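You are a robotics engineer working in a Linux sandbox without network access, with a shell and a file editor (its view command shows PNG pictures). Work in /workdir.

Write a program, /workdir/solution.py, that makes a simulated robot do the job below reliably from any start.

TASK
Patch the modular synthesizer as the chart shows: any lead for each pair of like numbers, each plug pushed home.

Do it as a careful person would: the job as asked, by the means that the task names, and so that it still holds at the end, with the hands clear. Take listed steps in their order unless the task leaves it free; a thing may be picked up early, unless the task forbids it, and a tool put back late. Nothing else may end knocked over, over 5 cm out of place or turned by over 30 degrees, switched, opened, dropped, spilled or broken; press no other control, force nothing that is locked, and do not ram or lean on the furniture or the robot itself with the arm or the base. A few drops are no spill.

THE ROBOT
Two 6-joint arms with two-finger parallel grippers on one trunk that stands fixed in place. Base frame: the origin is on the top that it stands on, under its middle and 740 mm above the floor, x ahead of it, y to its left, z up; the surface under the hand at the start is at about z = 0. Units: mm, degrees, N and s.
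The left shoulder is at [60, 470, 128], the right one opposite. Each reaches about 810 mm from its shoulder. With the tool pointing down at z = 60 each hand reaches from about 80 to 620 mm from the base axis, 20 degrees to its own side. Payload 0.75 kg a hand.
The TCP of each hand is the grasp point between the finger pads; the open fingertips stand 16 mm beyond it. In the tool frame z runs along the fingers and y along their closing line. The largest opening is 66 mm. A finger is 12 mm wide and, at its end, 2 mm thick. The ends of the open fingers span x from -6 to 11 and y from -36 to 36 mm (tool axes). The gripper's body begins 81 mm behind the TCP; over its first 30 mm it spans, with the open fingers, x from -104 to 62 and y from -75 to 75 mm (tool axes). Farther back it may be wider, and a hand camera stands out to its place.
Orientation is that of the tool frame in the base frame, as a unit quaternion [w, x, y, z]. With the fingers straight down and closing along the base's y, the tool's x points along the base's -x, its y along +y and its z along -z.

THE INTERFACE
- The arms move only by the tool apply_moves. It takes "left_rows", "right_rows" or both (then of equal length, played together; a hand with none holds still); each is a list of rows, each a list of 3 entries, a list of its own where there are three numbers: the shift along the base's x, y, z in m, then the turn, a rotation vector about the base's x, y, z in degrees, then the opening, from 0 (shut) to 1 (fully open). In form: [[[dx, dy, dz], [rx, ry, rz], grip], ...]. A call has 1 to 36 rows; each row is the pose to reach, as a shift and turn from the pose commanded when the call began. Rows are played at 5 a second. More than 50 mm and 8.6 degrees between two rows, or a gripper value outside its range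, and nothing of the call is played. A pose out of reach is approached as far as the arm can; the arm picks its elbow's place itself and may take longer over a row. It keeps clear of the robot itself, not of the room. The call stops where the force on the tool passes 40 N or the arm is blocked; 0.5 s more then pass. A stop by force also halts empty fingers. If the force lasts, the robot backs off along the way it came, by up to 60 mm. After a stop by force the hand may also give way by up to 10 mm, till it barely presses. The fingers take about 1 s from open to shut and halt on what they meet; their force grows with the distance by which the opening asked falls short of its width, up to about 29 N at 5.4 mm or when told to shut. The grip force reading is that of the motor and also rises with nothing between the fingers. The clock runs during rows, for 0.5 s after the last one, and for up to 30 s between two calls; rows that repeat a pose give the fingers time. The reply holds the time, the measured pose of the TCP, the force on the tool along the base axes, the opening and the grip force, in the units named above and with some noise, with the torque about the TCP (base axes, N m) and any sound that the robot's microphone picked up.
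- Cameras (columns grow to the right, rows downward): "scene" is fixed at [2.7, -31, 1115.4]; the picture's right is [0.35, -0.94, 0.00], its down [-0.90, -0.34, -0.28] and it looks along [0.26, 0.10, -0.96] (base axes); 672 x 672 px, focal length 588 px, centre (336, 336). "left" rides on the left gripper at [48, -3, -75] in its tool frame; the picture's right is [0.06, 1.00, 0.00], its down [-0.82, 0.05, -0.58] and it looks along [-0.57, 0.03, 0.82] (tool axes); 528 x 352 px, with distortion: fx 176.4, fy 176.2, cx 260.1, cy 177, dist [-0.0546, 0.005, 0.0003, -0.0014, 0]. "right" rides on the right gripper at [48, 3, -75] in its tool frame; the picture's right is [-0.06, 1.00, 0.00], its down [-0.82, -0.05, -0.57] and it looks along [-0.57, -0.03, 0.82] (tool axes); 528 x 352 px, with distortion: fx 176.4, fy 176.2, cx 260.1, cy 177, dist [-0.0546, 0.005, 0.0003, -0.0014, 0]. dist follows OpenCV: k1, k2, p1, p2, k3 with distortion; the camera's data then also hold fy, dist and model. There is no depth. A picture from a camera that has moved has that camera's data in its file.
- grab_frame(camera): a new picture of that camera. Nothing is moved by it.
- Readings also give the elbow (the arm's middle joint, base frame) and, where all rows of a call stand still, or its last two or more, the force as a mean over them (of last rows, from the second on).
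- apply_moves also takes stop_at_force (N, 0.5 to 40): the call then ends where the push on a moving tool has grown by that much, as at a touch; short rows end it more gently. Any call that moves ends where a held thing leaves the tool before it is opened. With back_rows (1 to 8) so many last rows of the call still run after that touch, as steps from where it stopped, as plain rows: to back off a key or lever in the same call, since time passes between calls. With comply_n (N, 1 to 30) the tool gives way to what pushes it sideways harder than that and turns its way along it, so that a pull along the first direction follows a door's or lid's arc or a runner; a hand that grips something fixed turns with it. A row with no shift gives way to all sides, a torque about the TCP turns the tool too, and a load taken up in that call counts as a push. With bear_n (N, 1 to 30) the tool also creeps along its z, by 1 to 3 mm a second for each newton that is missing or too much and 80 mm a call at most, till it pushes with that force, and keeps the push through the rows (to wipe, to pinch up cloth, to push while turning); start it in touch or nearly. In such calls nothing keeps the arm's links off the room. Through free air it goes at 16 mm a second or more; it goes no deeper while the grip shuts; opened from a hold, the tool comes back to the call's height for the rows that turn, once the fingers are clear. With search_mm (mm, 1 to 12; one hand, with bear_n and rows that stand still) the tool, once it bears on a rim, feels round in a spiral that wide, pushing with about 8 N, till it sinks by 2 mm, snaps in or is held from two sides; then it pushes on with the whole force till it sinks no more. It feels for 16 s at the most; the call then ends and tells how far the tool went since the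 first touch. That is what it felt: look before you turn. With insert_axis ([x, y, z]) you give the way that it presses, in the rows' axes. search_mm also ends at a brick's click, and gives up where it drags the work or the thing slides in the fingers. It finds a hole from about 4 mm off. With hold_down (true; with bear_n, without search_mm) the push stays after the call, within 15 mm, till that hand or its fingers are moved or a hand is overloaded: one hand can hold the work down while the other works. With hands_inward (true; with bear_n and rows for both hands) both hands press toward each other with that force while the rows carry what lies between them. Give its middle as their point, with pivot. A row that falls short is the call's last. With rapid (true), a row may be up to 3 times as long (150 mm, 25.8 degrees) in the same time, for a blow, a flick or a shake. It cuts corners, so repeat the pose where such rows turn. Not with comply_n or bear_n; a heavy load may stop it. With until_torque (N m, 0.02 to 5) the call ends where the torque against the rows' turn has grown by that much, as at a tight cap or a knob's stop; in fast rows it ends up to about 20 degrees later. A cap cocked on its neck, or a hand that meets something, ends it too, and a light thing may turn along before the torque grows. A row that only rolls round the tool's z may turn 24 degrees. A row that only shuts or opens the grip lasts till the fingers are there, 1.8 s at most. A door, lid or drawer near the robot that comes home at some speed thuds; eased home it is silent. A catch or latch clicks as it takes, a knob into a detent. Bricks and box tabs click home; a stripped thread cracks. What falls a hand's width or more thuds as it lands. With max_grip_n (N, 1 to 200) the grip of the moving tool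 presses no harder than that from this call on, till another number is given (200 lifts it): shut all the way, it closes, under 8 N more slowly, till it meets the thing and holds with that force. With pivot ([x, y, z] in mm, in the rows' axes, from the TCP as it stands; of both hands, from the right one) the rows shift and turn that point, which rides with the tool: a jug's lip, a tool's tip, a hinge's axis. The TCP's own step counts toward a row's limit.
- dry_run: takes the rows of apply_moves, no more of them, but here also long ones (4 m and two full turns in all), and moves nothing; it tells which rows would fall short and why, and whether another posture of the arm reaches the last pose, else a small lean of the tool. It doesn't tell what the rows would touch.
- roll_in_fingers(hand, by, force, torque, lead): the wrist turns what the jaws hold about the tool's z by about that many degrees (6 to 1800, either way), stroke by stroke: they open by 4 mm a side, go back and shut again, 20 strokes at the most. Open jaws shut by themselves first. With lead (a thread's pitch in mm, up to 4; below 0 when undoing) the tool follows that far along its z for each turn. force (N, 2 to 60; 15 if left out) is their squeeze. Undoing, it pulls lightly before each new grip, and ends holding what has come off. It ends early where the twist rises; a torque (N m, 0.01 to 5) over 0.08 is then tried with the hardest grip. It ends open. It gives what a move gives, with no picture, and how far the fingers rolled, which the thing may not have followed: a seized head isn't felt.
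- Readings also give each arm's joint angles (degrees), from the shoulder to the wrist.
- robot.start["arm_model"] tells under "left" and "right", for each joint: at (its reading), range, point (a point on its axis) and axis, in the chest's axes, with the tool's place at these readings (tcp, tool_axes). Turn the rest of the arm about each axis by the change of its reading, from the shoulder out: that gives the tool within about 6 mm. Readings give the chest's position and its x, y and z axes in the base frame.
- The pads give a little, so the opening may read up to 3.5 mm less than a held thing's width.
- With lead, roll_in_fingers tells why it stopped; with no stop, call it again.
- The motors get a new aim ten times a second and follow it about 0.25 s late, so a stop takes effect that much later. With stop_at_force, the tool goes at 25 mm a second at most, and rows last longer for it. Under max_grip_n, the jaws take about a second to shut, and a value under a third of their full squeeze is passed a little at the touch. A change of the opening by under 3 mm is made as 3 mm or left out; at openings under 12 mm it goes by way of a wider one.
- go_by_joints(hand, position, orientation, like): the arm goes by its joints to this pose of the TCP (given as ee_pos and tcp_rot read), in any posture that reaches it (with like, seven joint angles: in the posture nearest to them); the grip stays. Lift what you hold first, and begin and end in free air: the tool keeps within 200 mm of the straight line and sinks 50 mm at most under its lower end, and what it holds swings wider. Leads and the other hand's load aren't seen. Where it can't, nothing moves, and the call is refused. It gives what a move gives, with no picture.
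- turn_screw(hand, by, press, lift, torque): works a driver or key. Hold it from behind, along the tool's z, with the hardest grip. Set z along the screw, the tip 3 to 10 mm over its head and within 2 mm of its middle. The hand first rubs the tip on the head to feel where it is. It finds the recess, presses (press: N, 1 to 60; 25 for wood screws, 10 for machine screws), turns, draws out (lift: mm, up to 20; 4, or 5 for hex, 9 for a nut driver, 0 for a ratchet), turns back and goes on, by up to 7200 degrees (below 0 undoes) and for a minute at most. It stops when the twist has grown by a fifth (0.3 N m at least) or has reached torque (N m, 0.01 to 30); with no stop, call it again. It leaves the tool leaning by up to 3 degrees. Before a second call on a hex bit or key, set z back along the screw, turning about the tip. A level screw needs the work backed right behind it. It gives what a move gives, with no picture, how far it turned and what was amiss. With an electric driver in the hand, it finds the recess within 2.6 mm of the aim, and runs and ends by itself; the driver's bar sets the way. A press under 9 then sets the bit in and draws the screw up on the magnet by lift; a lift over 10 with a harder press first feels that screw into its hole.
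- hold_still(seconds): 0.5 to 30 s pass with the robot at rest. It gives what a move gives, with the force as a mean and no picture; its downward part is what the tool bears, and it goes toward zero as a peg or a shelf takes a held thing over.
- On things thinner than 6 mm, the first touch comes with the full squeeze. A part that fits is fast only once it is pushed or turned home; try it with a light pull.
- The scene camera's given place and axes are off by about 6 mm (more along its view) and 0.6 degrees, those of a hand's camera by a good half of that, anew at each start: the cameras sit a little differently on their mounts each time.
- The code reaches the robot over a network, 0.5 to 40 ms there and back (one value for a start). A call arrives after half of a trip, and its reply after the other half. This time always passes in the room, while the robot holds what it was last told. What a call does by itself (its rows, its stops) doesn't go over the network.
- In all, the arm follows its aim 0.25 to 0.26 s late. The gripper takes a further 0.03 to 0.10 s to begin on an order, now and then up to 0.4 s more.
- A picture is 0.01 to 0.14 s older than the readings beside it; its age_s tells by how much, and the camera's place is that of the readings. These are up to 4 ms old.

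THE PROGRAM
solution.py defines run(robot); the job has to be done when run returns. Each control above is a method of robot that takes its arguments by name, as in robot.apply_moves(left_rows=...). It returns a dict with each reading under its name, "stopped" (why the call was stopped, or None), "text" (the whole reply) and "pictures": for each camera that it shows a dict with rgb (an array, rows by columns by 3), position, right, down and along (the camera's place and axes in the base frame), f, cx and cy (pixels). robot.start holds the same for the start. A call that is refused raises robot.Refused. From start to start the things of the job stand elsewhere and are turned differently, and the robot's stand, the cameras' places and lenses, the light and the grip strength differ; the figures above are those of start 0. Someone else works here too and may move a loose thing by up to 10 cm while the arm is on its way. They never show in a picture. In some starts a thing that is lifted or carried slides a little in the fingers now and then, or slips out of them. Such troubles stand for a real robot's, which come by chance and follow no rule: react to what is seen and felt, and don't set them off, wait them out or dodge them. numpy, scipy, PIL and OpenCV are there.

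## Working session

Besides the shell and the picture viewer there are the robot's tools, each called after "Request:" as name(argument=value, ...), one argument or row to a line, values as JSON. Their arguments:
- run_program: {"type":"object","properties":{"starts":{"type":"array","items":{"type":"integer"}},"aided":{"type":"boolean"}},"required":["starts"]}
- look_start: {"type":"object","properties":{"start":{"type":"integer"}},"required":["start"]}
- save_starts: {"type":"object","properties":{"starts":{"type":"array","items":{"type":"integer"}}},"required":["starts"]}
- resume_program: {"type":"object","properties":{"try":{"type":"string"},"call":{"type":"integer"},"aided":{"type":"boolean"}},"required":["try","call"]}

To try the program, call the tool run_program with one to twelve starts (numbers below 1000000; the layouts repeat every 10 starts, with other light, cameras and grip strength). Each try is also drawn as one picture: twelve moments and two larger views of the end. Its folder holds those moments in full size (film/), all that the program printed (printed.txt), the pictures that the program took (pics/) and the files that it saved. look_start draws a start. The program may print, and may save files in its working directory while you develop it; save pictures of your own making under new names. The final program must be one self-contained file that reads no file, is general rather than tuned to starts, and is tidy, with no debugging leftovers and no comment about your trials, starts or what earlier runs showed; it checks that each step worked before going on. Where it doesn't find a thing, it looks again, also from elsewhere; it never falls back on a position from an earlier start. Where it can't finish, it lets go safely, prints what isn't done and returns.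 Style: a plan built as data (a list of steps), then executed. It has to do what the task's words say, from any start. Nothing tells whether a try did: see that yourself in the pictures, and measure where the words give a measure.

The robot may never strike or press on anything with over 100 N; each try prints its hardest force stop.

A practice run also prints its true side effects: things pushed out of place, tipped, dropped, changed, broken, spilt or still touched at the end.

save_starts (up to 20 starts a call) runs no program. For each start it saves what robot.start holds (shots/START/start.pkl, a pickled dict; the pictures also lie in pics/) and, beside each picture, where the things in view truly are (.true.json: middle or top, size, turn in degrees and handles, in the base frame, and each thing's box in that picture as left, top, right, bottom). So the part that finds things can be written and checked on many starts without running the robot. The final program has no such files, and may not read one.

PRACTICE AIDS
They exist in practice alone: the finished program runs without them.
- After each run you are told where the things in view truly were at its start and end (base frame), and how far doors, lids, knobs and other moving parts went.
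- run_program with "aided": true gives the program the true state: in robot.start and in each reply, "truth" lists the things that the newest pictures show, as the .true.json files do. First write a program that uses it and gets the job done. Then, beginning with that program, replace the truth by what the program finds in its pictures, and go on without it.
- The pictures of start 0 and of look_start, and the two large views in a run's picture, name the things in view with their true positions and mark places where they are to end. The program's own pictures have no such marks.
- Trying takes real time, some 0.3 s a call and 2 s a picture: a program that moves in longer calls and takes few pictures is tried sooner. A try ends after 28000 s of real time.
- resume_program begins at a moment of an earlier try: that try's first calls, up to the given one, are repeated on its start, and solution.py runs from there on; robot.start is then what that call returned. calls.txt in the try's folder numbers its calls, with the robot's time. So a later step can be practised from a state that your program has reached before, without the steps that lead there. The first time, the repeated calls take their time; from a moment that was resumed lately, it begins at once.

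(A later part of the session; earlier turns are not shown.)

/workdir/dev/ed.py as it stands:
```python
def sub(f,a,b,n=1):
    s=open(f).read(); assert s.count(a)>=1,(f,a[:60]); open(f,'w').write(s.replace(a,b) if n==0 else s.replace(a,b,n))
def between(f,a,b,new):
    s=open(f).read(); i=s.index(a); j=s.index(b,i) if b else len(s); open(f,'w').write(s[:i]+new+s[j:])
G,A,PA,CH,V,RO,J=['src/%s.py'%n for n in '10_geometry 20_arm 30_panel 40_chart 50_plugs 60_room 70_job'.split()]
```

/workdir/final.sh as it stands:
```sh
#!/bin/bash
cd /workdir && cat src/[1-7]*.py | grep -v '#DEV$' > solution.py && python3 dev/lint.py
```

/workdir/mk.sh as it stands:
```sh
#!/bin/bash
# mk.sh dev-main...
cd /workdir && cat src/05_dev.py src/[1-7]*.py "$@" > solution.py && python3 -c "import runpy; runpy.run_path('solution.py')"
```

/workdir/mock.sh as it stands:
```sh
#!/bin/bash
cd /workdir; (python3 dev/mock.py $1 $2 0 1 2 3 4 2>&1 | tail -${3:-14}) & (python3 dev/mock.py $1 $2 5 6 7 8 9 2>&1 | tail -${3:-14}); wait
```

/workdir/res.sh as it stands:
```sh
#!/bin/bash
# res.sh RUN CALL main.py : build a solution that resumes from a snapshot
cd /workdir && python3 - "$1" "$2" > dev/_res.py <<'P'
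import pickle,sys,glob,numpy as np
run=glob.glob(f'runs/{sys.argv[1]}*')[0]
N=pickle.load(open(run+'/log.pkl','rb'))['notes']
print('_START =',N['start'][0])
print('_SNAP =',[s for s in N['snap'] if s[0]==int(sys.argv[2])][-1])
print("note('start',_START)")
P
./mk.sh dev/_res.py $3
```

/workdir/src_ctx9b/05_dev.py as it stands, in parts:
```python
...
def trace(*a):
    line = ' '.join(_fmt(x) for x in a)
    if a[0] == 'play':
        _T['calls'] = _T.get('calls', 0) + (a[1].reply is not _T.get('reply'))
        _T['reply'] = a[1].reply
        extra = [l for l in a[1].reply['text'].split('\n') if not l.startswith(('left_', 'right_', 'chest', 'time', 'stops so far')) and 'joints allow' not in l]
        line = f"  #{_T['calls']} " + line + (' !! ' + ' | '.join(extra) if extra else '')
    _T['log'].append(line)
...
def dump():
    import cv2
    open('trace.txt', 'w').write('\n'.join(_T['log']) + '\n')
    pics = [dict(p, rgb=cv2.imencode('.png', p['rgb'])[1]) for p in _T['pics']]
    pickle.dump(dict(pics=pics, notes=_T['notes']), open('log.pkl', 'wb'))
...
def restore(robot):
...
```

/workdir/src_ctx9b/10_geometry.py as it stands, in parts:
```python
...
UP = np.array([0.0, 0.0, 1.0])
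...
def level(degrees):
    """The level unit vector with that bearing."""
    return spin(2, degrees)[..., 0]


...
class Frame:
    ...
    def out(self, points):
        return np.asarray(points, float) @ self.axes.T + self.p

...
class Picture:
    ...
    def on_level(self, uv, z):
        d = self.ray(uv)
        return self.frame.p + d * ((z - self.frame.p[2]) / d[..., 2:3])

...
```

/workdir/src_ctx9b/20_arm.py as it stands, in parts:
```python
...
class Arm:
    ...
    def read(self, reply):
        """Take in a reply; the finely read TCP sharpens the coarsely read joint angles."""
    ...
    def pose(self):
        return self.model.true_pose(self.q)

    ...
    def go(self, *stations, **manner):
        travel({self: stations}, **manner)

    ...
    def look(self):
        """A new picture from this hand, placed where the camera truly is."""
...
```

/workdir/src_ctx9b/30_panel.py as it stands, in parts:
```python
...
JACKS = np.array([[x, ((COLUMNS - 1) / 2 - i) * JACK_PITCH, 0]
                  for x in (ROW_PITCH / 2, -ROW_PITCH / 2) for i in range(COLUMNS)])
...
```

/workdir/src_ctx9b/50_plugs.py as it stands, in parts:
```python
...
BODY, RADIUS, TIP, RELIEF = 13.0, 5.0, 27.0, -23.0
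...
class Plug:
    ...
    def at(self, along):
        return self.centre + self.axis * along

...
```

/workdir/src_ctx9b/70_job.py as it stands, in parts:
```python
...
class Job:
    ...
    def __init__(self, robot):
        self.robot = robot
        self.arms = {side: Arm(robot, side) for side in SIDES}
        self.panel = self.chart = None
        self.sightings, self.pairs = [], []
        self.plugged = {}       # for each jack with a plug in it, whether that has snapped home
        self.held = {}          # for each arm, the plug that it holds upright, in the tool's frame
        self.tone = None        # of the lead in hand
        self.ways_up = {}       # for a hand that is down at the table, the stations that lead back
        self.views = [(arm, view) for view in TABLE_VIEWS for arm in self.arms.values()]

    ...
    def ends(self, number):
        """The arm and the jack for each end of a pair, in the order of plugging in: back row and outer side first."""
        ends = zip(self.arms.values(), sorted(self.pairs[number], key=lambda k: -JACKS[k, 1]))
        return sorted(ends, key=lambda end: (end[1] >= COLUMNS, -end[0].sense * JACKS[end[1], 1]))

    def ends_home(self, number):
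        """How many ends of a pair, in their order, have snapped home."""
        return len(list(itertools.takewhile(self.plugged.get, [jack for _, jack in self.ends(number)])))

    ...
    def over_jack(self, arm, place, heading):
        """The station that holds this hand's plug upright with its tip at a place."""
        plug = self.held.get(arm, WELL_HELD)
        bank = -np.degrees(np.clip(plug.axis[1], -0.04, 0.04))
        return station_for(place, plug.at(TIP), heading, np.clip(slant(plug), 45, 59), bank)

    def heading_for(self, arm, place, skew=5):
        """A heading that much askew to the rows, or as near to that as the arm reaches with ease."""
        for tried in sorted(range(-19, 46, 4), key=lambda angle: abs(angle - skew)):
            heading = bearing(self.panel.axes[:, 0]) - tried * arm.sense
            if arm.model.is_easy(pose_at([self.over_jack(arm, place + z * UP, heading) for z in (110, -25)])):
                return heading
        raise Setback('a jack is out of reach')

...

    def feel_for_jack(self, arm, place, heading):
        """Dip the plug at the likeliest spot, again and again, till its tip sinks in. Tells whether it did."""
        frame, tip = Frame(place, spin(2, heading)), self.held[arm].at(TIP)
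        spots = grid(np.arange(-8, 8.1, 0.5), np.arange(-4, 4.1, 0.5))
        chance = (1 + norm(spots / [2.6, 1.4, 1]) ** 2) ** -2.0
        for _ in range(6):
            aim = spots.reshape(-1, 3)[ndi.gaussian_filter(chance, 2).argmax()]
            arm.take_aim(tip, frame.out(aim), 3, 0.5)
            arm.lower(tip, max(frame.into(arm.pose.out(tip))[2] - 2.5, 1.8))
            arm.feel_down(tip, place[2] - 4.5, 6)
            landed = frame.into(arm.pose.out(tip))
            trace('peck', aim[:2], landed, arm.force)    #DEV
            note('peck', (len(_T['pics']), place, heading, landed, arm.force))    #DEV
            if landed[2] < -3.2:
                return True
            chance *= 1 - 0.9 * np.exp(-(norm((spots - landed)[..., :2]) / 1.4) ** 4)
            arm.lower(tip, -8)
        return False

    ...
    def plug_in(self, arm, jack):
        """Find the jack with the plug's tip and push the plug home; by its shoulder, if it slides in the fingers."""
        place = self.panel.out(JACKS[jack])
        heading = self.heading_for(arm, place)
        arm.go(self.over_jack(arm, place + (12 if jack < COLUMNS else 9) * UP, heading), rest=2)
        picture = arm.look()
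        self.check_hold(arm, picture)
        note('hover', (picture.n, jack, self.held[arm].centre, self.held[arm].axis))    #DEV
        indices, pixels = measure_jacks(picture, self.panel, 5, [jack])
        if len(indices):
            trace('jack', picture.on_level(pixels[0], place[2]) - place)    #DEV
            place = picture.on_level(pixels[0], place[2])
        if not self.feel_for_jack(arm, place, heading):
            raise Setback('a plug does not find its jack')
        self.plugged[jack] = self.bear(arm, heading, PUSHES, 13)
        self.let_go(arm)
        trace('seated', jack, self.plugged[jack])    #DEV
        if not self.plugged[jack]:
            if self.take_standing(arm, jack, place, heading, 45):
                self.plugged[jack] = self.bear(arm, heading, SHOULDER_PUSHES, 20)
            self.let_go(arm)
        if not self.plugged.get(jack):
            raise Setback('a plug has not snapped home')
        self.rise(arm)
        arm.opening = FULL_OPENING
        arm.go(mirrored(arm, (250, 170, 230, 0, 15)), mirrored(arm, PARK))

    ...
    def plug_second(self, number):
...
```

```bash
cd /workdir && cat > dev/p20.py <<'E'

def run(robot):
    try:
        job=restore(robot)
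        number=[i for i in range(10) if job.ends_home(i)<2][0]
        _,(arm,jack)=job.ends(number)
        place=job.panel.out(JACKS[jack]); heading=job.heading_for(arm,place)
        arm.go(job.over_jack(arm,place+60*UP,heading))
        hover=job.over_jack(arm,place+9*UP,heading)
        arm.go(hover,rest=2); arm.look()
        for reach in (12,16):
            angles=np.arange(0,721,30.0)
            way=[job.over_jack(arm,place+2.5*UP+min(a/360,1)*reach*level(a),heading) for a in angles]
            arm.go(*way); trace('raked',arm, arm.pose.out(job.held[arm].at(TIP))-place)
            arm.go(job.over_jack(arm,place+2.5*UP,heading),hover,rest=2); arm.look()
        job.plug_in(arm,jack)
    except Setback as e: print(e)
    finally: dump()
E
./res.sh 049_start114 596 dev/p20.py
```

```text
(no output)
```

Request:
resume_program(
  try="049_start114",
  call=596,
)

```text
start 114: the program ran to its end; ended at 814 s after 29 calls; force stops 0; side effects: none; picture: runs/050_start114/film.png
truly, at the start (base frame, mm): red patch lead middle [177.0, 304.0, -3.0]; red plug middle [109.0, 218.0, -2.0], turned 164.0 degrees; red plug middle [134.0, 209.0, -3.0], turned 164.0 degrees; orange patch lead middle [245.0, 349.0, -5.0]; orange plug middle [257.0, 249.0, -3.0], turned -5.0 degrees; orange plug middle [294.0, 243.0, -3.0], turned 32.0 degrees; yellow patch lead middle [366.0, 347.0, -5.0]; yellow plug middle [353.0, 239.0, -3.0], turned 175.0 degrees; yellow plug middle [384.0, 239.0, -3.0], turned 10.0 degrees; green patch lead middle [397.0, 392.0, -5.0]; green plug middle [410.0, 288.0, -3.0], turned -33.0 degrees; green plug middle [446.0, 288.0, -3.0], turned -169.0 degrees; blue patch lead middle [561.0, 351.0, -6.0]; blue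 plug middle [536.0, 244.0, -3.0], turned 81.0 degrees; blue plug middle [569.0, 241.0, -3.0], turned 21.0 degrees; purple patch lead middle [193.0, -331.0, -6.0]
truly, at the end (base frame, mm): red patch lead middle [245.0, 32.0, 67.0]; red plug middle [284.0, 51.0, 53.0], turned -13.0 degrees; red plug middle [279.0, 19.0, 53.0], turned 21.0 degrees; orange patch lead middle [357.0, 91.0, 90.0]; orange plug middle [302.0, 145.0, 53.0], turned -26.0 degrees; orange plug middle [290.0, 82.0, 53.0], turned 98.0 degrees; yellow patch lead middle [330.0, 70.0, 88.0]; yellow plug middle [296.0, 114.0, 53.0], turned 171.0 degrees; yellow plug middle [251.0, 89.0, 53.0], turned -141.0 degrees; green patch lead middle [323.0, -93.0, 84.0]; green plug middle [261.0, -75.0, 53.0], turned 171.0 degrees; green plug middle [255.0, -107.0, 53.0], turned -120.0 degrees; blue patch lead middle [561.0, 351.0, -6.0]; blue plug middle [536.0, 244.0, -3.0], turned 14.0 degrees; blue plug middle [569.0, 241.0, -3.0], turned 28.0 degrees; purple patch lead middle [335.0, -36.0, 86.0]
```

```bash
cd /workdir && cat runs/050_start114/printed.txt; grep -E '^(raked|peck|push|seated|jack|hold)' runs/050_start114/trace.txt | cut -c1-170; python3 dev/dv.py 050_start114 h 4 1.1 0-3
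```

```text
raked left t=781.2 at [242.5, -3.1, 78.0, -15.6, 56.9, 0.4] F [-0.3, -6.2, -2.6] w 9.2 [11.09, -0.85, -0.28]
raked left t=788.0 at [247.0, -1.8, 79.5, -15.8, 56.7, -0.2] F [-0.2, -5.0, -2.2] w 9.2 [15.37, 0.09, 1.25]
hold 0.67 [0.91, -3.06] 0.22 56.72 9.20 
peck [0.0, 0.0] [-0.4, 0.37, -4.71] [-0.5, 3.2, 4.5]
push 10 [-0.11, -0.11, -4.37] 0.29 [0.9, -1.88, 9.91] None 
push 19 [0.18, 0.06, -10.23] 0.40 [1.79, -1.98, 18.87] snap 
push 21 [0.24, -0.13, -10.3] 0.01 [-0.99, 3.18, 25.85] None 
seated 15 True
```

View /workdir/v/m.png

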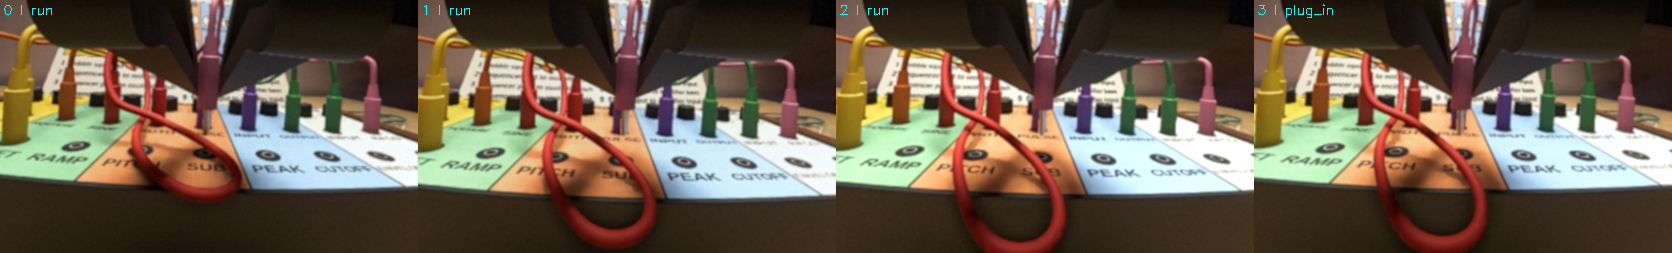

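```bash
cd /workdir && python3 - <<'E'
exec(open('dev/ed.py').read())
sub(J,"""        self.held = {}          # for each arm""","""        self.tried = set()      # the jacks at which a plug has been tried
        self.held = {}          # for each arm""")
sub(J,"""    def feel_for_jack(self, arm, place, heading):""","""    def sweep_round(self, arm, place, heading):
        \"\"\"Push cords away from a jack, with the plug's tip going round it in a spiral.\"\"\"
        spiral = [place + 3.5 * UP + min(angle / 30, 12) * level(angle) for angle in np.arange(0, 721, 30.0)]
        arm.go(*[self.over_jack(arm, spot, heading) for spot in (*spiral, spiral[0], place + 9 * UP)], rest=2)

    def feel_for_jack(self, arm, place, heading):""")
sub(J,"""            place = picture.on_level(pixels[0], place[2])
        if not self.feel""","""            place = picture.on_level(pixels[0], place[2])
        elif jack in self.tried:
            self.sweep_round(arm, place, heading)
        self.tried.add(jack)
        if not self.feel""")
E
cat > dev/p20.py <<'E'

def run(robot):
    try:
        job=restore(robot)
        number=[i for i in range(10) if job.ends_home(i)<2][0]
        job.tried.add(15)
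        job.plug_second(number)
    except Setback as e: print(e)
    finally: dump()
E
./res.sh 049_start114 596 dev/p20.py
```

```text
(no output)
```

Request:
resume_program(
  try="049_start114",
  call=596,
)

```text
start 114: the program ran to its end; ended at 817 s after 36 calls; force stops 0; side effects: none; picture: runs/051_start114/film.png
truly, at the start (base frame, mm): red patch lead middle [177.0, 304.0, -3.0]; red plug middle [109.0, 218.0, -2.0], turned 164.0 degrees; red plug middle [134.0, 209.0, -3.0], turned 164.0 degrees; orange patch lead middle [245.0, 349.0, -5.0]; orange plug middle [257.0, 249.0, -3.0], turned -5.0 degrees; orange plug middle [294.0, 243.0, -3.0], turned 32.0 degrees; yellow patch lead middle [366.0, 347.0, -5.0]; yellow plug middle [353.0, 239.0, -3.0], turned 175.0 degrees; yellow plug middle [384.0, 239.0, -3.0], turned 10.0 degrees; green patch lead middle [397.0, 392.0, -5.0]; green plug middle [410.0, 288.0, -3.0], turned -33.0 degrees; green plug middle [446.0, 288.0, -3.0], turned -169.0 degrees; blue patch lead middle [561.0, 351.0, -6.0]; blue plug middle [536.0, 244.0, -3.0], turned 81.0 degrees; blue plug middle [569.0, 241.0, -3.0], turned 21.0 degrees; purple patch lead middle [193.0, -331.0, -6.0]
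truly, at the end (base frame, mm): red patch lead middle [247.0, 31.0, 67.0]; red plug middle [284.0, 51.0, 53.0], turned -13.0 degrees; red plug middle [279.0, 19.0, 53.0], turned 21.0 degrees; orange patch lead middle [357.0, 91.0, 90.0]; orange plug middle [302.0, 145.0, 53.0], turned -26.0 degrees; orange plug middle [290.0, 82.0, 53.0], turned 99.0 degrees; yellow patch lead middle [330.0, 70.0, 88.0]; yellow plug middle [296.0, 114.0, 53.0], turned 171.0 degrees; yellow plug middle [251.0, 89.0, 53.0], turned -141.0 degrees; green patch lead middle [323.0, -93.0, 84.0]; green plug middle [261.0, -75.0, 53.0], turned 171.0 degrees; green plug middle [255.0, -107.0, 53.0], turned -120.0 degrees; blue patch lead middle [561.0, 351.0, -6.0]; blue plug middle [536.0, 244.0, -3.0], turned 14.0 degrees; blue plug middle [569.0, 241.0, -3.0], turned 28.0 degrees; purple patch lead middle [335.0, -36.0, 86.0]
```

```bash
cd /workdir && cat runs/051_start114/printed.txt; grep -E '^(raked|peck|push|seated|jack|hold)' runs/051_start114/trace.txt | cut -c1-170; ./mock.sh 0.0 0 2>&1 | tail -12 | cut -c1-150; ./final.sh | tail -5; wc -l solution.py; grep -nE 'DEV|trace\(|note\(|_T\b|snap\(|open\(|scene\(' solution.py; head -30 solution.py
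```

```text
hold 0.66 [0.91, -3.28] -0.01 56.72 9.20 
peck [0.0, 0.0] [1.1, -0.03, -1.2] [-2.1, 5.2, 6.1]
peck [-1.0, 0.0] [0.03, 0.62, -4.92] [-0.4, 2.8, 5.4]
push 10 [-0.09, -0.16, -4.46] -0.28 [-0.14, -2.88, 11.07] None 
push 19 [-0.47, -0.18, -9.52] -0.25 [1.05, -2.47, 18.16] snap 
push 21 [-0.31, -0.29, -9.71] -0.52 [-0.43, 3.54, 24.45] None 
seated 15 True
2 2 seated 20 t 989 slips 0 laid 0 room -1.0 plug_first/come_over/travel gap 41.0 check_panel/travel
3 3 seated 20 t 940 slips 0 laid 0 room -1.0 plug_first/come_over/travel gap 40.0 check_panel/travel
4 4 seated 20 t 948 slips 0 laid 0 room -0.0 plug_first/come_over/travel gap 39.0 check_panel/travel
5 5 seated 20 t 955 slips 0 laid 0 room -1.0 plug_first/come_over/travel gap 39.0 check_panel/travel
Giving up: no free lead is to be had.
Not done: the lead between jack 2 of row 2 and jack 10 of row 2.
6 6 seated 18 t 1797 slips 0 laid 0 room -1.0 plug_first/come_over/travel gap 42.0 check_panel/travel
    SETBACKtake_lead9nofreeleadistobehad
    SETBACKtake_lead9nofreeleadistobehad
7 7 seated 20 t 938 slips 0 laid 0 room -2.0 plug_first/come_over/travel gap 39.0 check_panel/travel
8 8 seated 20 t 945 slips 0 laid 0 room -3.0 plug_first/come_over/travel gap 39.0 check_panel/travel
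9 9 seated 20 t 956 slips 0 laid 0 room -1.0 plug_first/come_over/travel gap 39.0 check_panel/travel
undefined top i
undefined top s
undefined top part
undefined top tilt
1743 lines; long: []
1743 solution.py
"""Patches a modular synthesizer as its chart shows.

The hand cameras find the jacks, which also tell each arm's errors, and read the chart. For each pair of like numbers
one hand then picks a lead up by a plug, the other takes the plug that hangs from it, and both push theirs home.
Units are mm, degrees, N and s.
"""
import collections
import copy
import functools
import itertools
import time

import cv2
import numpy as np
from scipy import ndimage as ndi
from scipy.optimize import least_squares
from scipy.spatial.transform import Rotation

SIDES = {'left': 1, 'right': -1}
UP = np.array([0.0, 0.0, 1.0])


class Setback(Exception):
    """A step did not work."""


# ---------------------------------------------------------------- geometry

def unit(v):
    v = np.asarray(v, float)
```

Request:
run_program(
  starts=[120,121,122,123,124,125,126,127,128,129],
)

```text
start 120: the program ran to its end; ended at 1358 s after 1024 calls; force stops 0; side effects: none; picture: runs/052_start120/film.png
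truly, at the start (base frame, mm): red patch lead middle [206.0, 391.0, 3.0]; red plug middle [173.0, 282.0, 4.0], turned 168.0 degrees; red plug middle [206.0, 285.0, 4.0], turned 167.0 degrees; orange patch lead middle [245.0, 397.0, 1.0]; orange plug middle [247.0, 290.0, 4.0], turned 35.0 degrees; orange plug middle [277.0, 289.0, 4.0], turned -178.0 degrees; yellow patch lead middle [315.0, 416.0, 1.0]; yellow plug middle [311.0, 306.0, 4.0], turned 21.0 degrees; yellow plug middle [343.0, 310.0, 4.0], turned 36.0 degrees; green patch lead middle [374.0, 411.0, 1.0]; green plug middle [371.0, 301.0, 4.0], turned 160.0 degrees; green plug middle [404.0, 305.0, 4.0], turned 172.0 degrees; blue patch lead middle [512.0, 447.0, 1.0]; blue plug middle [474.0, 344.0, 4.0], turned 74.0 degrees; blue plug middle [507.0, 337.0, 4.0], turned 14.0 degrees; purple patch lead middle [209.0, -331.0, 1.0]
truly, at the end (base frame, mm): red patch lead middle [297.0, 48.0, 75.0]; red plug middle [235.0, 66.0, 60.0], turned 92.0 degrees; red plug middle [247.0, 36.0, 60.0], turned -118.0 degrees; orange patch lead middle [270.0, 151.0, 89.0]; orange plug middle [197.0, 155.0, 60.0], turned -157.0 degrees; orange plug middle [222.0, 96.0, 60.0], turned -128.0 degrees; yellow patch lead middle [263.0, 103.0, 95.0]; yellow plug middle [210.0, 125.0, 60.0], turned -171.0 degrees; yellow plug middle [185.0, 80.0, 60.0], turned -117.0 degrees; green patch lead middle [318.0, -25.0, 98.0]; green plug middle [222.0, -9.0, 60.0], turned -161.0 degrees; green plug middle [309.0, -111.0, 60.0], turned -101.0 degrees; blue patch lead middle [275.0, 36.0, 101.0]; blue plug middle [198.0, 51.0, 60.0], turned -159.0 degrees; blue plug middle [235.0, -38.0, 60.0], turned -103.0 degrees; purple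 patch lead middle [327.0, 17.0, 91.0]

start 121: the program ran to its end; ended at 1296 s after 1014 calls; force stops 0; side effects: none; picture: runs/052_start121/film.png
truly, at the start (base frame, mm): red patch lead middle [284.0, 354.0, -5.0]; red plug middle [252.0, 249.0, -2.0], turned 145.0 degrees; red plug middle [285.0, 244.0, -2.0], turned 15.0 degrees; orange patch lead middle [352.0, 374.0, -5.0]; orange plug middle [327.0, 266.0, -2.0], turned 10.0 degrees; orange plug middle [360.0, 264.0, -2.0], turned 25.0 degrees; yellow patch lead middle [398.0, 331.0, -5.0]; yellow plug middle [390.0, 221.0, -2.0], turned 19.0 degrees; yellow plug middle [423.0, 223.0, -2.0], turned 34.0 degrees; green patch lead middle [485.0, 343.0, -5.0]; green plug middle [462.0, 235.0, -2.0], turned 155.0 degrees; green plug middle [495.0, 233.0, -2.0], turned 158.0 degrees; blue patch lead middle [601.0, 336.0, -5.0]; blue plug middle [573.0, 230.0, -2.0], turned 80.0 degrees; blue plug middle [605.0, 226.0, -2.0], turned 19.0 degrees; purple patch lead middle [261.0, -398.0, -3.0]
truly, at the end (base frame, mm): red patch lead middle [334.0, 8.0, 84.0]; red plug middle [275.0, 40.0, 54.0], turned 162.0 degrees; red plug middle [267.0, 9.0, 54.0], turned -152.0 degrees; orange patch lead middle [299.0, -119.0, 91.0]; orange plug middle [240.0, -83.0, 54.0], turned 171.0 degrees; orange plug middle [232.0, -114.0, 54.0], turned -162.0 degrees; yellow patch lead middle [284.0, -81.0, 94.0]; yellow plug middle [219.0, -11.0, 54.0], turned 167.0 degrees; yellow plug middle [223.0, -145.0, 54.0], turned -148.0 degrees; green patch lead middle [263.0, -100.0, 105.0]; green plug middle [202.0, -72.0, 54.0], turned 165.0 degrees; green plug middle [193.0, -103.0, 54.0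], turned -143.0 degrees; blue patch lead middle [258.0, -20.0, 106.0]; blue plug middle [254.0, 113.0, 54.0], turned 169.0 degrees; blue plug middle [184.0, -134.0, 54.0], turned -150.0 degrees; purple patch lead middle [318.0, -52.0, 85.0]

start 122: the program ran to its end; ended at 2131 s after 1562 calls; force stops 0; side effects: none; picture: runs/052_start122/film.png
truly, at the start (base frame, mm): red patch lead middle [214.0, 218.0, 2.0]; red plug middle [186.0, 123.0, 5.0], turned 67.0 degrees; red plug middle [215.0, 107.0, 5.0], turned 116.0 degrees; orange patch lead middle [249.0, 351.0, 2.0]; orange plug middle [233.0, 242.0, 5.0], turned 6.0 degrees; orange plug middle [266.0, 242.0, 5.0], turned 38.0 degrees; yellow patch lead middle [328.0, 351.0, 2.0]; yellow plug middle [324.0, 241.0, 5.0], turned 21.0 degrees; yellow plug middle [357.0, 245.0, 5.0], turned 36.0 degrees; green patch lead middle [397.0, 396.0, 2.0]; green plug middle [400.0, 286.0, 5.0], turned 169.0 degrees; green plug middle [433.0, 292.0, 5.0], turned 172.0 degrees; blue patch lead middle [514.0, 391.0, 2.0]; blue plug middle [518.0, 282.0, 5.0], turned 96.0 degrees; blue plug middle [550.0, 288.0, 5.0], turned 36.0 degrees; purple patch lead middle [266.0, -293.0, 2.0]
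truly, at the end (base frame, mm): red patch lead middle [379.0, 76.0, 86.0]; red plug middle [325.0, 60.0, 61.0], turned -163.0 degrees; red plug middle [327.0, 28.0, 61.0], turned -104.0 degrees; orange patch lead middle [397.0, -18.0, 96.0]; orange plug middle [330.0, -4.0, 61.0], turned -173.0 degrees; orange plug middle [333.0, -36.0, 61.0], turned -134.0 degrees; yellow patch lead middle [365.0, 91.0, 102.0]; yellow plug middle [319.0, 124.0, 61.0], turned -175.0 degrees; yellow plug middle [282.0, 89.0, 61.0], turned -133.0 degrees; green patch lead middle [375.0, -51.0, 101.0]; green plug middle [290.0, -7.0, 61.0], turned -180.0 degrees; green plug middle [340.0, -131.0, 61.0], turned -104.0 degrees; blue patch lead middle [362.0, -73.0, 108.0]; blue plug middle [295.0, -71.0, 61.0], turned -172.0 degrees; blue plug middle [298.0, -103.0, 61.0], turned -124.0 degrees; purple patch lead middle [402.0, -78.0, 94.0]
Giving up: no plug is seen hanging still.
Not done: the lead between jack 2 of row 2 and jack 10 of row 2.

start 123: the program ran to its end; ended at 1338 s after 1049 calls; force stops 0; side effects: none; picture: runs/052_start123/film.png
truly, at the start (base frame, mm): red patch lead middle [154.0, 302.0, -6.0]; orange patch lead middle [278.0, 376.0, -6.0]; orange plug middle [273.0, 266.0, -4.0], turned 21.0 degrees; orange plug middle [306.0, 269.0, -4.0], turned 35.0 degrees; yellow patch lead middle [373.0, 409.0, -6.0]; yellow plug middle [348.0, 301.0, -4.0], turned 11.0 degrees; yellow plug middle [381.0, 299.0, -4.0], turned 25.0 degrees; green patch lead middle [435.0, 364.0, -6.0]; green plug middle [422.0, 255.0, -4.0], turned 161.0 degrees; green plug middle [455.0, 256.0, -4.0], turned 163.0 degrees; blue patch lead middle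 [523.0, 398.0, -6.0]; blue plug middle [489.0, 293.0, -4.0], turned 77.0 degrees; blue plug middle [522.0, 288.0, -4.0], turned 17.0 degrees; purple patch lead middle [104.0, -288.0, -6.0]; purple plug middle [148.0, -187.0, -4.0], turned -23.0 degrees; purple plug middle [176.0, -205.0, -4.0], turned -3.0 degrees
truly, at the end (base frame, mm): red patch lead middle [338.0, 46.0, 82.0]; red plug middle [280.0, 80.0, 52.0], turned 171.0 degrees; red plug middle [270.0, 50.0, 52.0], turned -173.0 degrees; orange patch lead middle [318.0, -6.0, 82.0]; orange plug middle [259.0, 19.0, 52.0], turned 166.0 degrees; orange plug middle [249.0, -11.0, 52.0], turned -123.0 degrees; yellow patch lead middle [281.0, -43.0, 91.0]; yellow plug middle [222.0, 33.0, 52.0], turned 147.0 degrees; yellow plug middle [217.0, -101.0, 52.0], turned -145.0 degrees; green patch lead middle [289.0, 28.0, 91.0]; green plug middle [243.0, 93.0, 52.0], turned 161.0 degrees; green plug middle [211.0, 2.0, 52.0], turned -147.0 degrees; blue patch lead middle [315.0, 108.0, 95.0]; blue plug middle [274.0, 184.0, 52.0], turned 162.0 degrees; blue plug middle [232.0, 63.0, 52.0], turned -130.0 degrees; purple patch lead middle [289.0, -87.0, 80.0]

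start 124: the program ran to its end; ended at 1479 s after 1093 calls; force stops 0; side effects: none; picture: runs/052_start124/film.png
truly, at the start (base frame, mm): red patch lead middle [176.0, 303.0, 2.0]; red plug middle [108.0, 219.0, 2.0], turned 163.0 degrees; red plug middle [133.0, 208.0, 1.0], turned 165.0 degrees; orange patch lead middle [245.0, 349.0, -1.0]; orange plug middle [259.0, 249.0, 1.0], turned 3.0 degrees; orange plug middle [294.0, 243.0, 1.0], turned 31.0 degrees; yellow patch lead middle [369.0, 346.0, -1.0]; yellow plug middle [357.0, 238.0, 1.0], turned 2.0 degrees; yellow plug middle [383.0, 237.0, 1.0], turned 2.0 degrees; green patch lead middle [403.0, 391.0, -1.0]; green plug middle [416.0, 288.0, 1.0], turned -13.0 degrees; green plug middle [451.0, 286.0, 1.0], turned -167.0 degrees; blue patch lead middle [561.0, 351.0, -2.0]; blue plug middle [536.0, 244.0, 1.0], turned 81.0 degrees; blue plug middle [569.0, 241.0, 1.0], turned 21.0 degrees; purple patch lead middle [193.0, -331.0, -2.0]
truly, at the end (base frame, mm): red patch lead middle [293.0, 2.0, 76.0]; red plug middle [284.0, 51.0, 57.0], turned -15.0 degrees; red plug middle [279.0, 19.0, 57.0], turned -7.0 degrees; orange patch lead middle [246.0, -4.0, 121.0]; orange plug middle [210.0, -131.0, 57.0], turned -168.0 degrees; orange plug middle [257.0, 121.0, 57.0], turned 158.0 degrees; yellow patch lead middle [360.0, 108.0, 82.0]; yellow plug middle [302.0, 145.0, 57.0], turned 162.0 degrees; yellow plug middle [290.0, 82.0, 57.0], turned -123.0 degrees; green patch lead middle [331.0, 74.0, 86.0]; green plug middle [296.0, 114.0, 57.0], turned 172.0 degrees; green plug middle [251.0, 89.0, 57.0], turned -137.0 degrees; blue patch lead middle [314.0, 79.0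, 97.0]; blue plug middle [263.0, 152.0, 57.0], turned 163.0 degrees; blue plug middle [239.0, 27.0, 57.0], turned -139.0 degrees; purple patch lead middle [334.0, -40.0, 87.0]

start 125: the program ran to its end; ended at 1702 s after 1299 calls; force stops 0; side effects: none; picture: runs/052_start125/film.png
truly, at the start (base frame, mm): red patch lead middle [275.0, 324.0, 0.0]; red plug middle [205.0, 239.0, 2.0], turned -32.0 degrees; red plug middle [234.0, 222.0, 2.0], turned -32.0 degrees; orange patch lead middle [295.0, 316.0, 4.0]; orange plug middle [301.0, 205.0, 2.0], turned 3.0 degrees; orange plug middle [337.0, 223.0, 2.0], turned 30.0 degrees; yellow patch lead middle [438.0, 326.0, 1.0]; yellow plug middle [369.0, 236.0, 2.0], turned 149.0 degrees; yellow plug middle [402.0, 225.0, 2.0], turned 148.0 degrees; green patch lead middle [473.0, 342.0, 5.0]; green plug middle [441.0, 237.0, 2.0], turned 178.0 degrees; green plug middle [476.0, 233.0, 2.0], turned 176.0 degrees; blue patch lead middle [506.0, 346.0, 1.0]; blue plug middle [506.0, 239.0, 2.0], turned 14.0 degrees; blue plug middle [547.0, 240.0, 2.0], turned 13.0 degrees; purple patch lead middle [189.0, -370.0, 0.0]
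truly, at the end (base frame, mm): red patch lead middle [320.0, 36.0, 87.0]; red plug middle [255.0, 30.0, 58.0], turned -160.0 degrees; red plug middle [262.0, -1.0, 58.0], turned -110.0 degrees; orange patch lead middle [311.0, -68.0, 94.0]; orange plug middle [293.0, -158.0, 58.0], turned 175.0 degrees; orange plug middle [229.0, -40.0, 58.0], turned 14.0 degrees; yellow patch lead middle [292.0, 69.0, 98.0]; yellow plug middle [242.0, 93.0, 58.0], turned -166.0 degrees; yellow plug middle [210.0, 54.0, 58.0], turned -107.0 degrees; green patch lead middle [307.0, -103.0, 107.0]; green plug middle [248.0, -134.0, 58.0], turned 76.0 degrees; green plug middle [241.0, -103.0, 58.0], turned 11.0 degrees; blue patch lead middle [287.0, -8.0, 99.0]; blue plug middle [235.0, -72.0, 58.0], turned 81.0 degrees; blue plug middle [216.0, 22.0, 58.0], turned 15.0 degrees; purple patch lead middle [334.0, -43.0, 79.0]

start 126: the program ran to its end; ended at 1314 s after 1008 calls; force stops 0; side effects: none; picture: runs/052_start126/film.png
truly, at the start (base frame, mm): red patch lead middle [136.0, 235.0, -4.0]; red plug middle [103.0, 130.0, -2.0], turned 144.0 degrees; red plug middle [136.0, 125.0, -2.0], turned 14.0 degrees; orange patch lead middle [284.0, 380.0, -4.0]; orange plug middle [247.0, 276.0, -2.0], turned 4.0 degrees; orange plug middle [279.0, 270.0, -2.0], turned 18.0 degrees; yellow patch lead middle [340.0, 403.0, -4.0]; yellow plug middle [322.0, 294.0, -2.0], turned 14.0 degrees; yellow plug middle [355.0, 294.0, -2.0], turned 29.0 degrees; green patch lead middle [399.0, 391.0, -4.0]; green plug middle [389.0, 281.0, -2.0], turned 161.0 degrees; green plug middle [422.0, 283.0, -2.0], turned 165.0 degrees; blue patch lead middle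 [466.0, 437.0, -4.0]; blue plug middle [470.0, 327.0, -2.0], turned 97.0 degrees; blue plug middle [503.0, 333.0, -2.0], turned 36.0 degrees; purple patch lead middle [187.0, -247.0, -4.0]
truly, at the end (base frame, mm): red patch lead middle [372.0, 77.0, 83.0]; red plug middle [307.0, 92.0, 54.0], turned -173.0 degrees; red plug middle [306.0, 60.0, 54.0], turned -141.0 degrees; orange patch lead middle [359.0, -17.0, 80.0]; orange plug middle [303.0, -4.0, 54.0], turned -85.0 degrees; orange plug middle [305.0, 28.0, 54.0], turned 174.0 degrees; yellow patch lead middle [351.0, 120.0, 91.0]; yellow plug middle [310.0, 156.0, 54.0], turned -179.0 degrees; yellow plug middle [269.0, 125.0, 54.0], turned -134.0 degrees; green patch lead middle [344.0, -25.0, 98.0]; green plug middle [265.0, 29.0, 54.0], turned 167.0 degrees; green plug middle [299.0, -100.0, 54.0], turned -115.0 degrees; blue patch lead middle [331.0, 47.0, 93.0]; blue plug middle [267.0, 93.0, 54.0], turned 179.0 degrees; blue plug middle [263.0, -3.0, 54.0], turned -127.0 degrees; purple patch lead middle [368.0, -53.0, 88.0]

start 127: the program ran to its end; ended at 1567 s after 1184 calls; force stops 0; side effects: none; picture: runs/052_start127/film.png
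truly, at the start (base frame, mm): red patch lead middle [218.0, 350.0, -2.0]; red plug middle [154.0, 256.0, 0.0], turned 151.0 degrees; red plug middle [187.0, 249.0, 0.0], turned 150.0 degrees; orange patch lead middle [261.0, 328.0, -2.0]; orange plug middle [260.0, 216.0, 0.0], turned -178.0 degrees; orange plug middle [290.0, 225.0, 0.0], turned -171.0 degrees; yellow patch lead middle [364.0, 360.0, -2.0]; yellow plug middle [357.0, 249.0, 0.0], turned -178.0 degrees; yellow plug middle [386.0, 255.0, 0.0], turned -176.0 degrees; green patch lead middle [409.0, 360.0, -1.0]; green plug middle [424.0, 254.0, 0.0], turned -167.0 degrees; green plug middle [455.0, 257.0, 0.0], turned -163.0 degrees; blue patch lead middle [568.0, 382.0, -3.0]; blue plug middle [500.0, 295.0, 0.0], turned 56.0 degrees; blue plug middle [529.0, 279.0, 0.0], turned -4.0 degrees; purple patch lead middle [218.0, -327.0, -3.0]
truly, at the end (base frame, mm): red patch lead middle [390.0, 27.0, 83.0]; red plug middle [326.0, 22.0, 56.0], turned -178.0 degrees; red plug middle [332.0, -9.0, 56.0], turned -95.0 degrees; orange patch lead middle [402.0, -52.0, 79.0]; orange plug middle [338.0, -41.0, 56.0], turned -6.0 degrees; orange plug middle [344.0, -72.0, 56.0], turned 142.0 degrees; yellow patch lead middle [375.0, 105.0, 82.0]; yellow plug middle [308.0, 117.0, 56.0], turned -178.0 degrees; yellow plug middle [320.0, 54.0, 56.0], turned -83.0 degrees; green patch lead middle [338.0, -38.0, 106.0]; green plug middle [275.0, 78.0, 56.0], turned -172.0 degrees; green plug middle [322.0, -173.0, 56.0], turned -120.0 degrees; blue patch lead middle [378.0, -111.0, 98.0]; blue plug middle [310.0, -111.0, 56.0], turned 171.0 degrees; blue plug middle [317.0, -142.0, 56.0], turned -106.0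 degrees; purple patch lead middle [418.0, -112.0, 84.0]

start 128: the program ran to its end; ended at 1453 s after 1093 calls; force stops 0; side effects: none; picture: runs/052_start128/film.png
truly, at the start (base frame, mm): red patch lead middle [213.0, 331.0, -7.0]; red plug middle [138.0, 251.0, -4.0], turned 118.0 degrees; red plug middle [165.0, 232.0, -4.0], turned -12.0 degrees; orange patch lead middle [362.0, 405.0, -7.0]; orange plug middle [317.0, 304.0, -4.0], turned -1.0 degrees; orange plug middle [349.0, 296.0, -4.0], turned 14.0 degrees; yellow patch lead middle [416.0, 390.0, -7.0]; yellow plug middle [389.0, 284.0, -4.0], turned 9.0 degrees; yellow plug middle [422.0, 281.0, -4.0], turned 24.0 degrees; green patch lead middle [497.0, 271.0, -7.0]; green plug middle [414.0, 198.0, -4.0], turned 119.0 degrees; green plug middle [439.0, 177.0, -4.0], turned 122.0 degrees; blue patch lead middle [603.0, 383.0, -7.0]; blue plug middle [585.0, 274.0, -4.0], turned 85.0 degrees; blue plug middle [618.0, 274.0, -4.0], turned 25.0 degrees; purple patch lead middle [100.0, -256.0, -7.0]
truly, at the end (base frame, mm): red patch lead middle [333.0, 64.0, 79.0]; red plug middle [271.0, 89.0, 52.0], turned 169.0 degrees; red plug middle [266.0, 58.0, 52.0], turned -156.0 degrees; orange patch lead middle [345.0, 147.0, 82.0]; orange plug middle [285.0, 184.0, 52.0], turned 168.0 degrees; orange plug middle [275.0, 121.0, 52.0], turned -136.0 degrees; yellow patch lead middle [318.0, 119.0, 88.0]; yellow plug middle [280.0, 153.0, 52.0], turned 173.0 degrees; yellow plug middle [236.0, 127.0, 52.0], turned -116.0 degrees; green patch lead middle [294.0, -32.0, 90.0]; green plug middle [222.0, 32.0, 52.0], turned 173.0 degrees; green plug middle [243.0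, -101.0, 52.0], turned -140.0 degrees; blue patch lead middle [300.0, 120.0, 94.0]; blue plug middle [245.0, 190.0, 52.0], turned 174.0 degrees; blue plug middle [226.0, 63.0, 52.0], turned -142.0 degrees; purple patch lead middle [324.0, 2.0, 82.0]

start 129: the program ran to its end; ended at 1326 s after 1042 calls; force stops 0; side effects: none; picture: runs/052_start129/film.png
truly, at the start (base frame, mm): red patch lead middle [183.0, 334.0, -1.0]; red plug middle [125.0, 241.0, 1.0], turned 130.0 degrees; red plug middle [155.0, 227.0, 1.0], turned 0.0 degrees; orange patch lead middle [252.0, 367.0, -1.0]; orange plug middle [208.0, 266.0, 1.0], turned 0.0 degrees; orange plug middle [240.0, 257.0, 1.0], turned 16.0 degrees; yellow patch lead middle [406.0, 332.0, -1.0]; yellow plug middle [370.0, 228.0, 1.0], turned 4.0 degrees; yellow plug middle [402.0, 222.0, 1.0], turned 20.0 degrees; green patch lead middle [464.0, 347.0, -1.0]; green plug middle [438.0, 240.0, 1.0], turned 153.0 degrees; green plug middle [471.0, 237.0, 1.0], turned 156.0 degrees; blue patch lead middle [543.0, 391.0, -1.0]; blue plug middle [519.0, 283.0, 1.0], turned 82.0 degrees; blue plug middle [552.0, 281.0, 1.0], turned 22.0 degrees; purple patch lead middle [85.0, -233.0, -1.0]
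truly, at the end (base frame, mm): red patch lead middle [393.0, 22.0, 89.0]; red plug middle [331.0, 47.0, 57.0], turned 170.0 degrees; red plug middle [326.0, 15.0, 57.0], turned -155.0 degrees; orange patch lead middle [383.0, -47.0, 86.0]; orange plug middle [321.0, -16.0, 57.0], turned 162.0 degrees; orange plug middle [316.0, -48.0, 57.0], turned -149.0 degrees; yellow patch lead middle [375.0, 66.0, 95.0]; yellow plug middle [340.0, 110.0, 57.0], turned 162.0 degrees; yellow plug middle [296.0, 85.0, 57.0], turned -140.0 degrees; green patch lead middle [345.0, -14.0, 110.0]; green plug middle [277.0, -42.0, 57.0], turned -83.0 degrees; green plug middle [291.0, 53.0, 57.0], turned 169.0 degrees; blue patch lead middle [360.0, 79.0, 99.0]; blue plug middle [305.0, 148.0, 57.0], turned 175.0 degrees; blue plug middle [286.0, 21.0, 57.0], turned -129.0 degrees; purple patch lead middle [371.0, -81.0, 90.0]
```

```bash
cd /workdir && cp solution.py sol_052.py && for d in runs/052_*; do echo "$d: $(cat $d/printed.txt | tr '\n' ' ') | $(grep -ciE 'thud|left the tool|pop' $d/calls.txt)"; done; tail -5 runs/052_start122/calls.txt; ls runs/052_start122/pics/*.png | sed 's#.*/##' | sort -n | tail -150 | tr '\n' ' '
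```

```text
runs/052_start120:  | 0
runs/052_start121:  | 0
runs/052_start122: Giving up: no plug is seen hanging still. Not done: the lead between jack 2 of row 2 and jack 10 of row 2.  | 0
runs/052_start123:  | 0
runs/052_start124:  | 0
runs/052_start125:  | 0
runs/052_start126:  | 0
runs/052_start127:  | 0
runs/052_start128:  | 0
runs/052_start129:  | 0
1558 2121.7 s apply_moves
1559 2126.4 s apply_moves
1560 2127.8 s apply_moves
1561 2129.2 s apply_moves
1562 2130.9 s apply_moves
1341_right.png 1342_right.png 1343_right.png 1345_right.png 1346_right.png 1347_right.png 1355_right.png 1356_right.png 1357_right.png 1359_right.png 1360_right.png 1361_right.png 1365_right.png 1366_right.png 1367_right.png 1369_right.png 1370_right.png 1371_right.png 1377_right.png 1378_right.png 1379_right.png 1381_right.png 1382_right.png 1383_right.png 1388_right.png 1389_right.png 1390_right.png 1392_right.png 1393_right.png 1394_right.png 1399_right.png 1400_right.png 1401_right.png 1403_right.png 1404_right.png 1405_right.png 1410_right.png 1411_right.png 1412_right.png 1414_right.png 1415_right.png 1416_right.png 1424_right.png 1425_right.png 1426_right.png 1428_right.png 1429_right.png 1430_right.png 1434_right.png 1435_right.png 1436_right.png 1438_right.png 1439_right.png 1440_right.png 1446_right.png 1447_right.png 1448_right.png 1450_right.png 1451_right.png 1452_right.png 1457_right.png 1458_right.png 1459_right.png 1461_right.png 1462_right.png 1463_right.png 1468_right.png 1469_right.png 1470_right.png 1472_right.png 1473_right.png 1474_right.png 1479_right.png 1480_right.png 1481_right.png 1483_right.png 1484_right.png 1485_right.png 1493_right.png 1494_right.png 1495_right.png 1497_right.png 1498_right.png 1499_right.png 1503_right.png 1504_right.png 1505_right.png 1507_right.png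 1508_right.png 1509_right.png 1515_right.png 1516_right.png 1517_right.png 1519_right.png 1520_right.png 1521_right.png 1526_right.png 1527_right.png 1528_right.png 1530_right.png 1531_right.png 1532_right.png 1537_right.png 1538_right.png 1539_right.png 1541_right.png 1542_right.png 1543_right.png 1548_right.png 1549_right.png 1550_right.png 1552_right.png 1553_right.png 1554_right.png 1562_right.png 1563_right.png 1564_right.png 1566_right.png 1567_right.png 1568_right.png 1572_right.png 1573_right.png 1574_right.png 1576_right.png 1577_right.png 1578_right.png 1583_right.png 1584_right.png 1585_right.png 1587_right.png 1588_right.png 1589_right.png 1595_right.png 1596_right.png 1597_right.png 1599_right.png 1600_right.png 1601_right.png 1606_right.png 1607_right.png 1608_right.png 1610_right.png 1611_right.png 1612_right.png 1617_right.png 1618_right.png 1619_right.png 1621_right.png 1622_right.png 1623_right.png 
```

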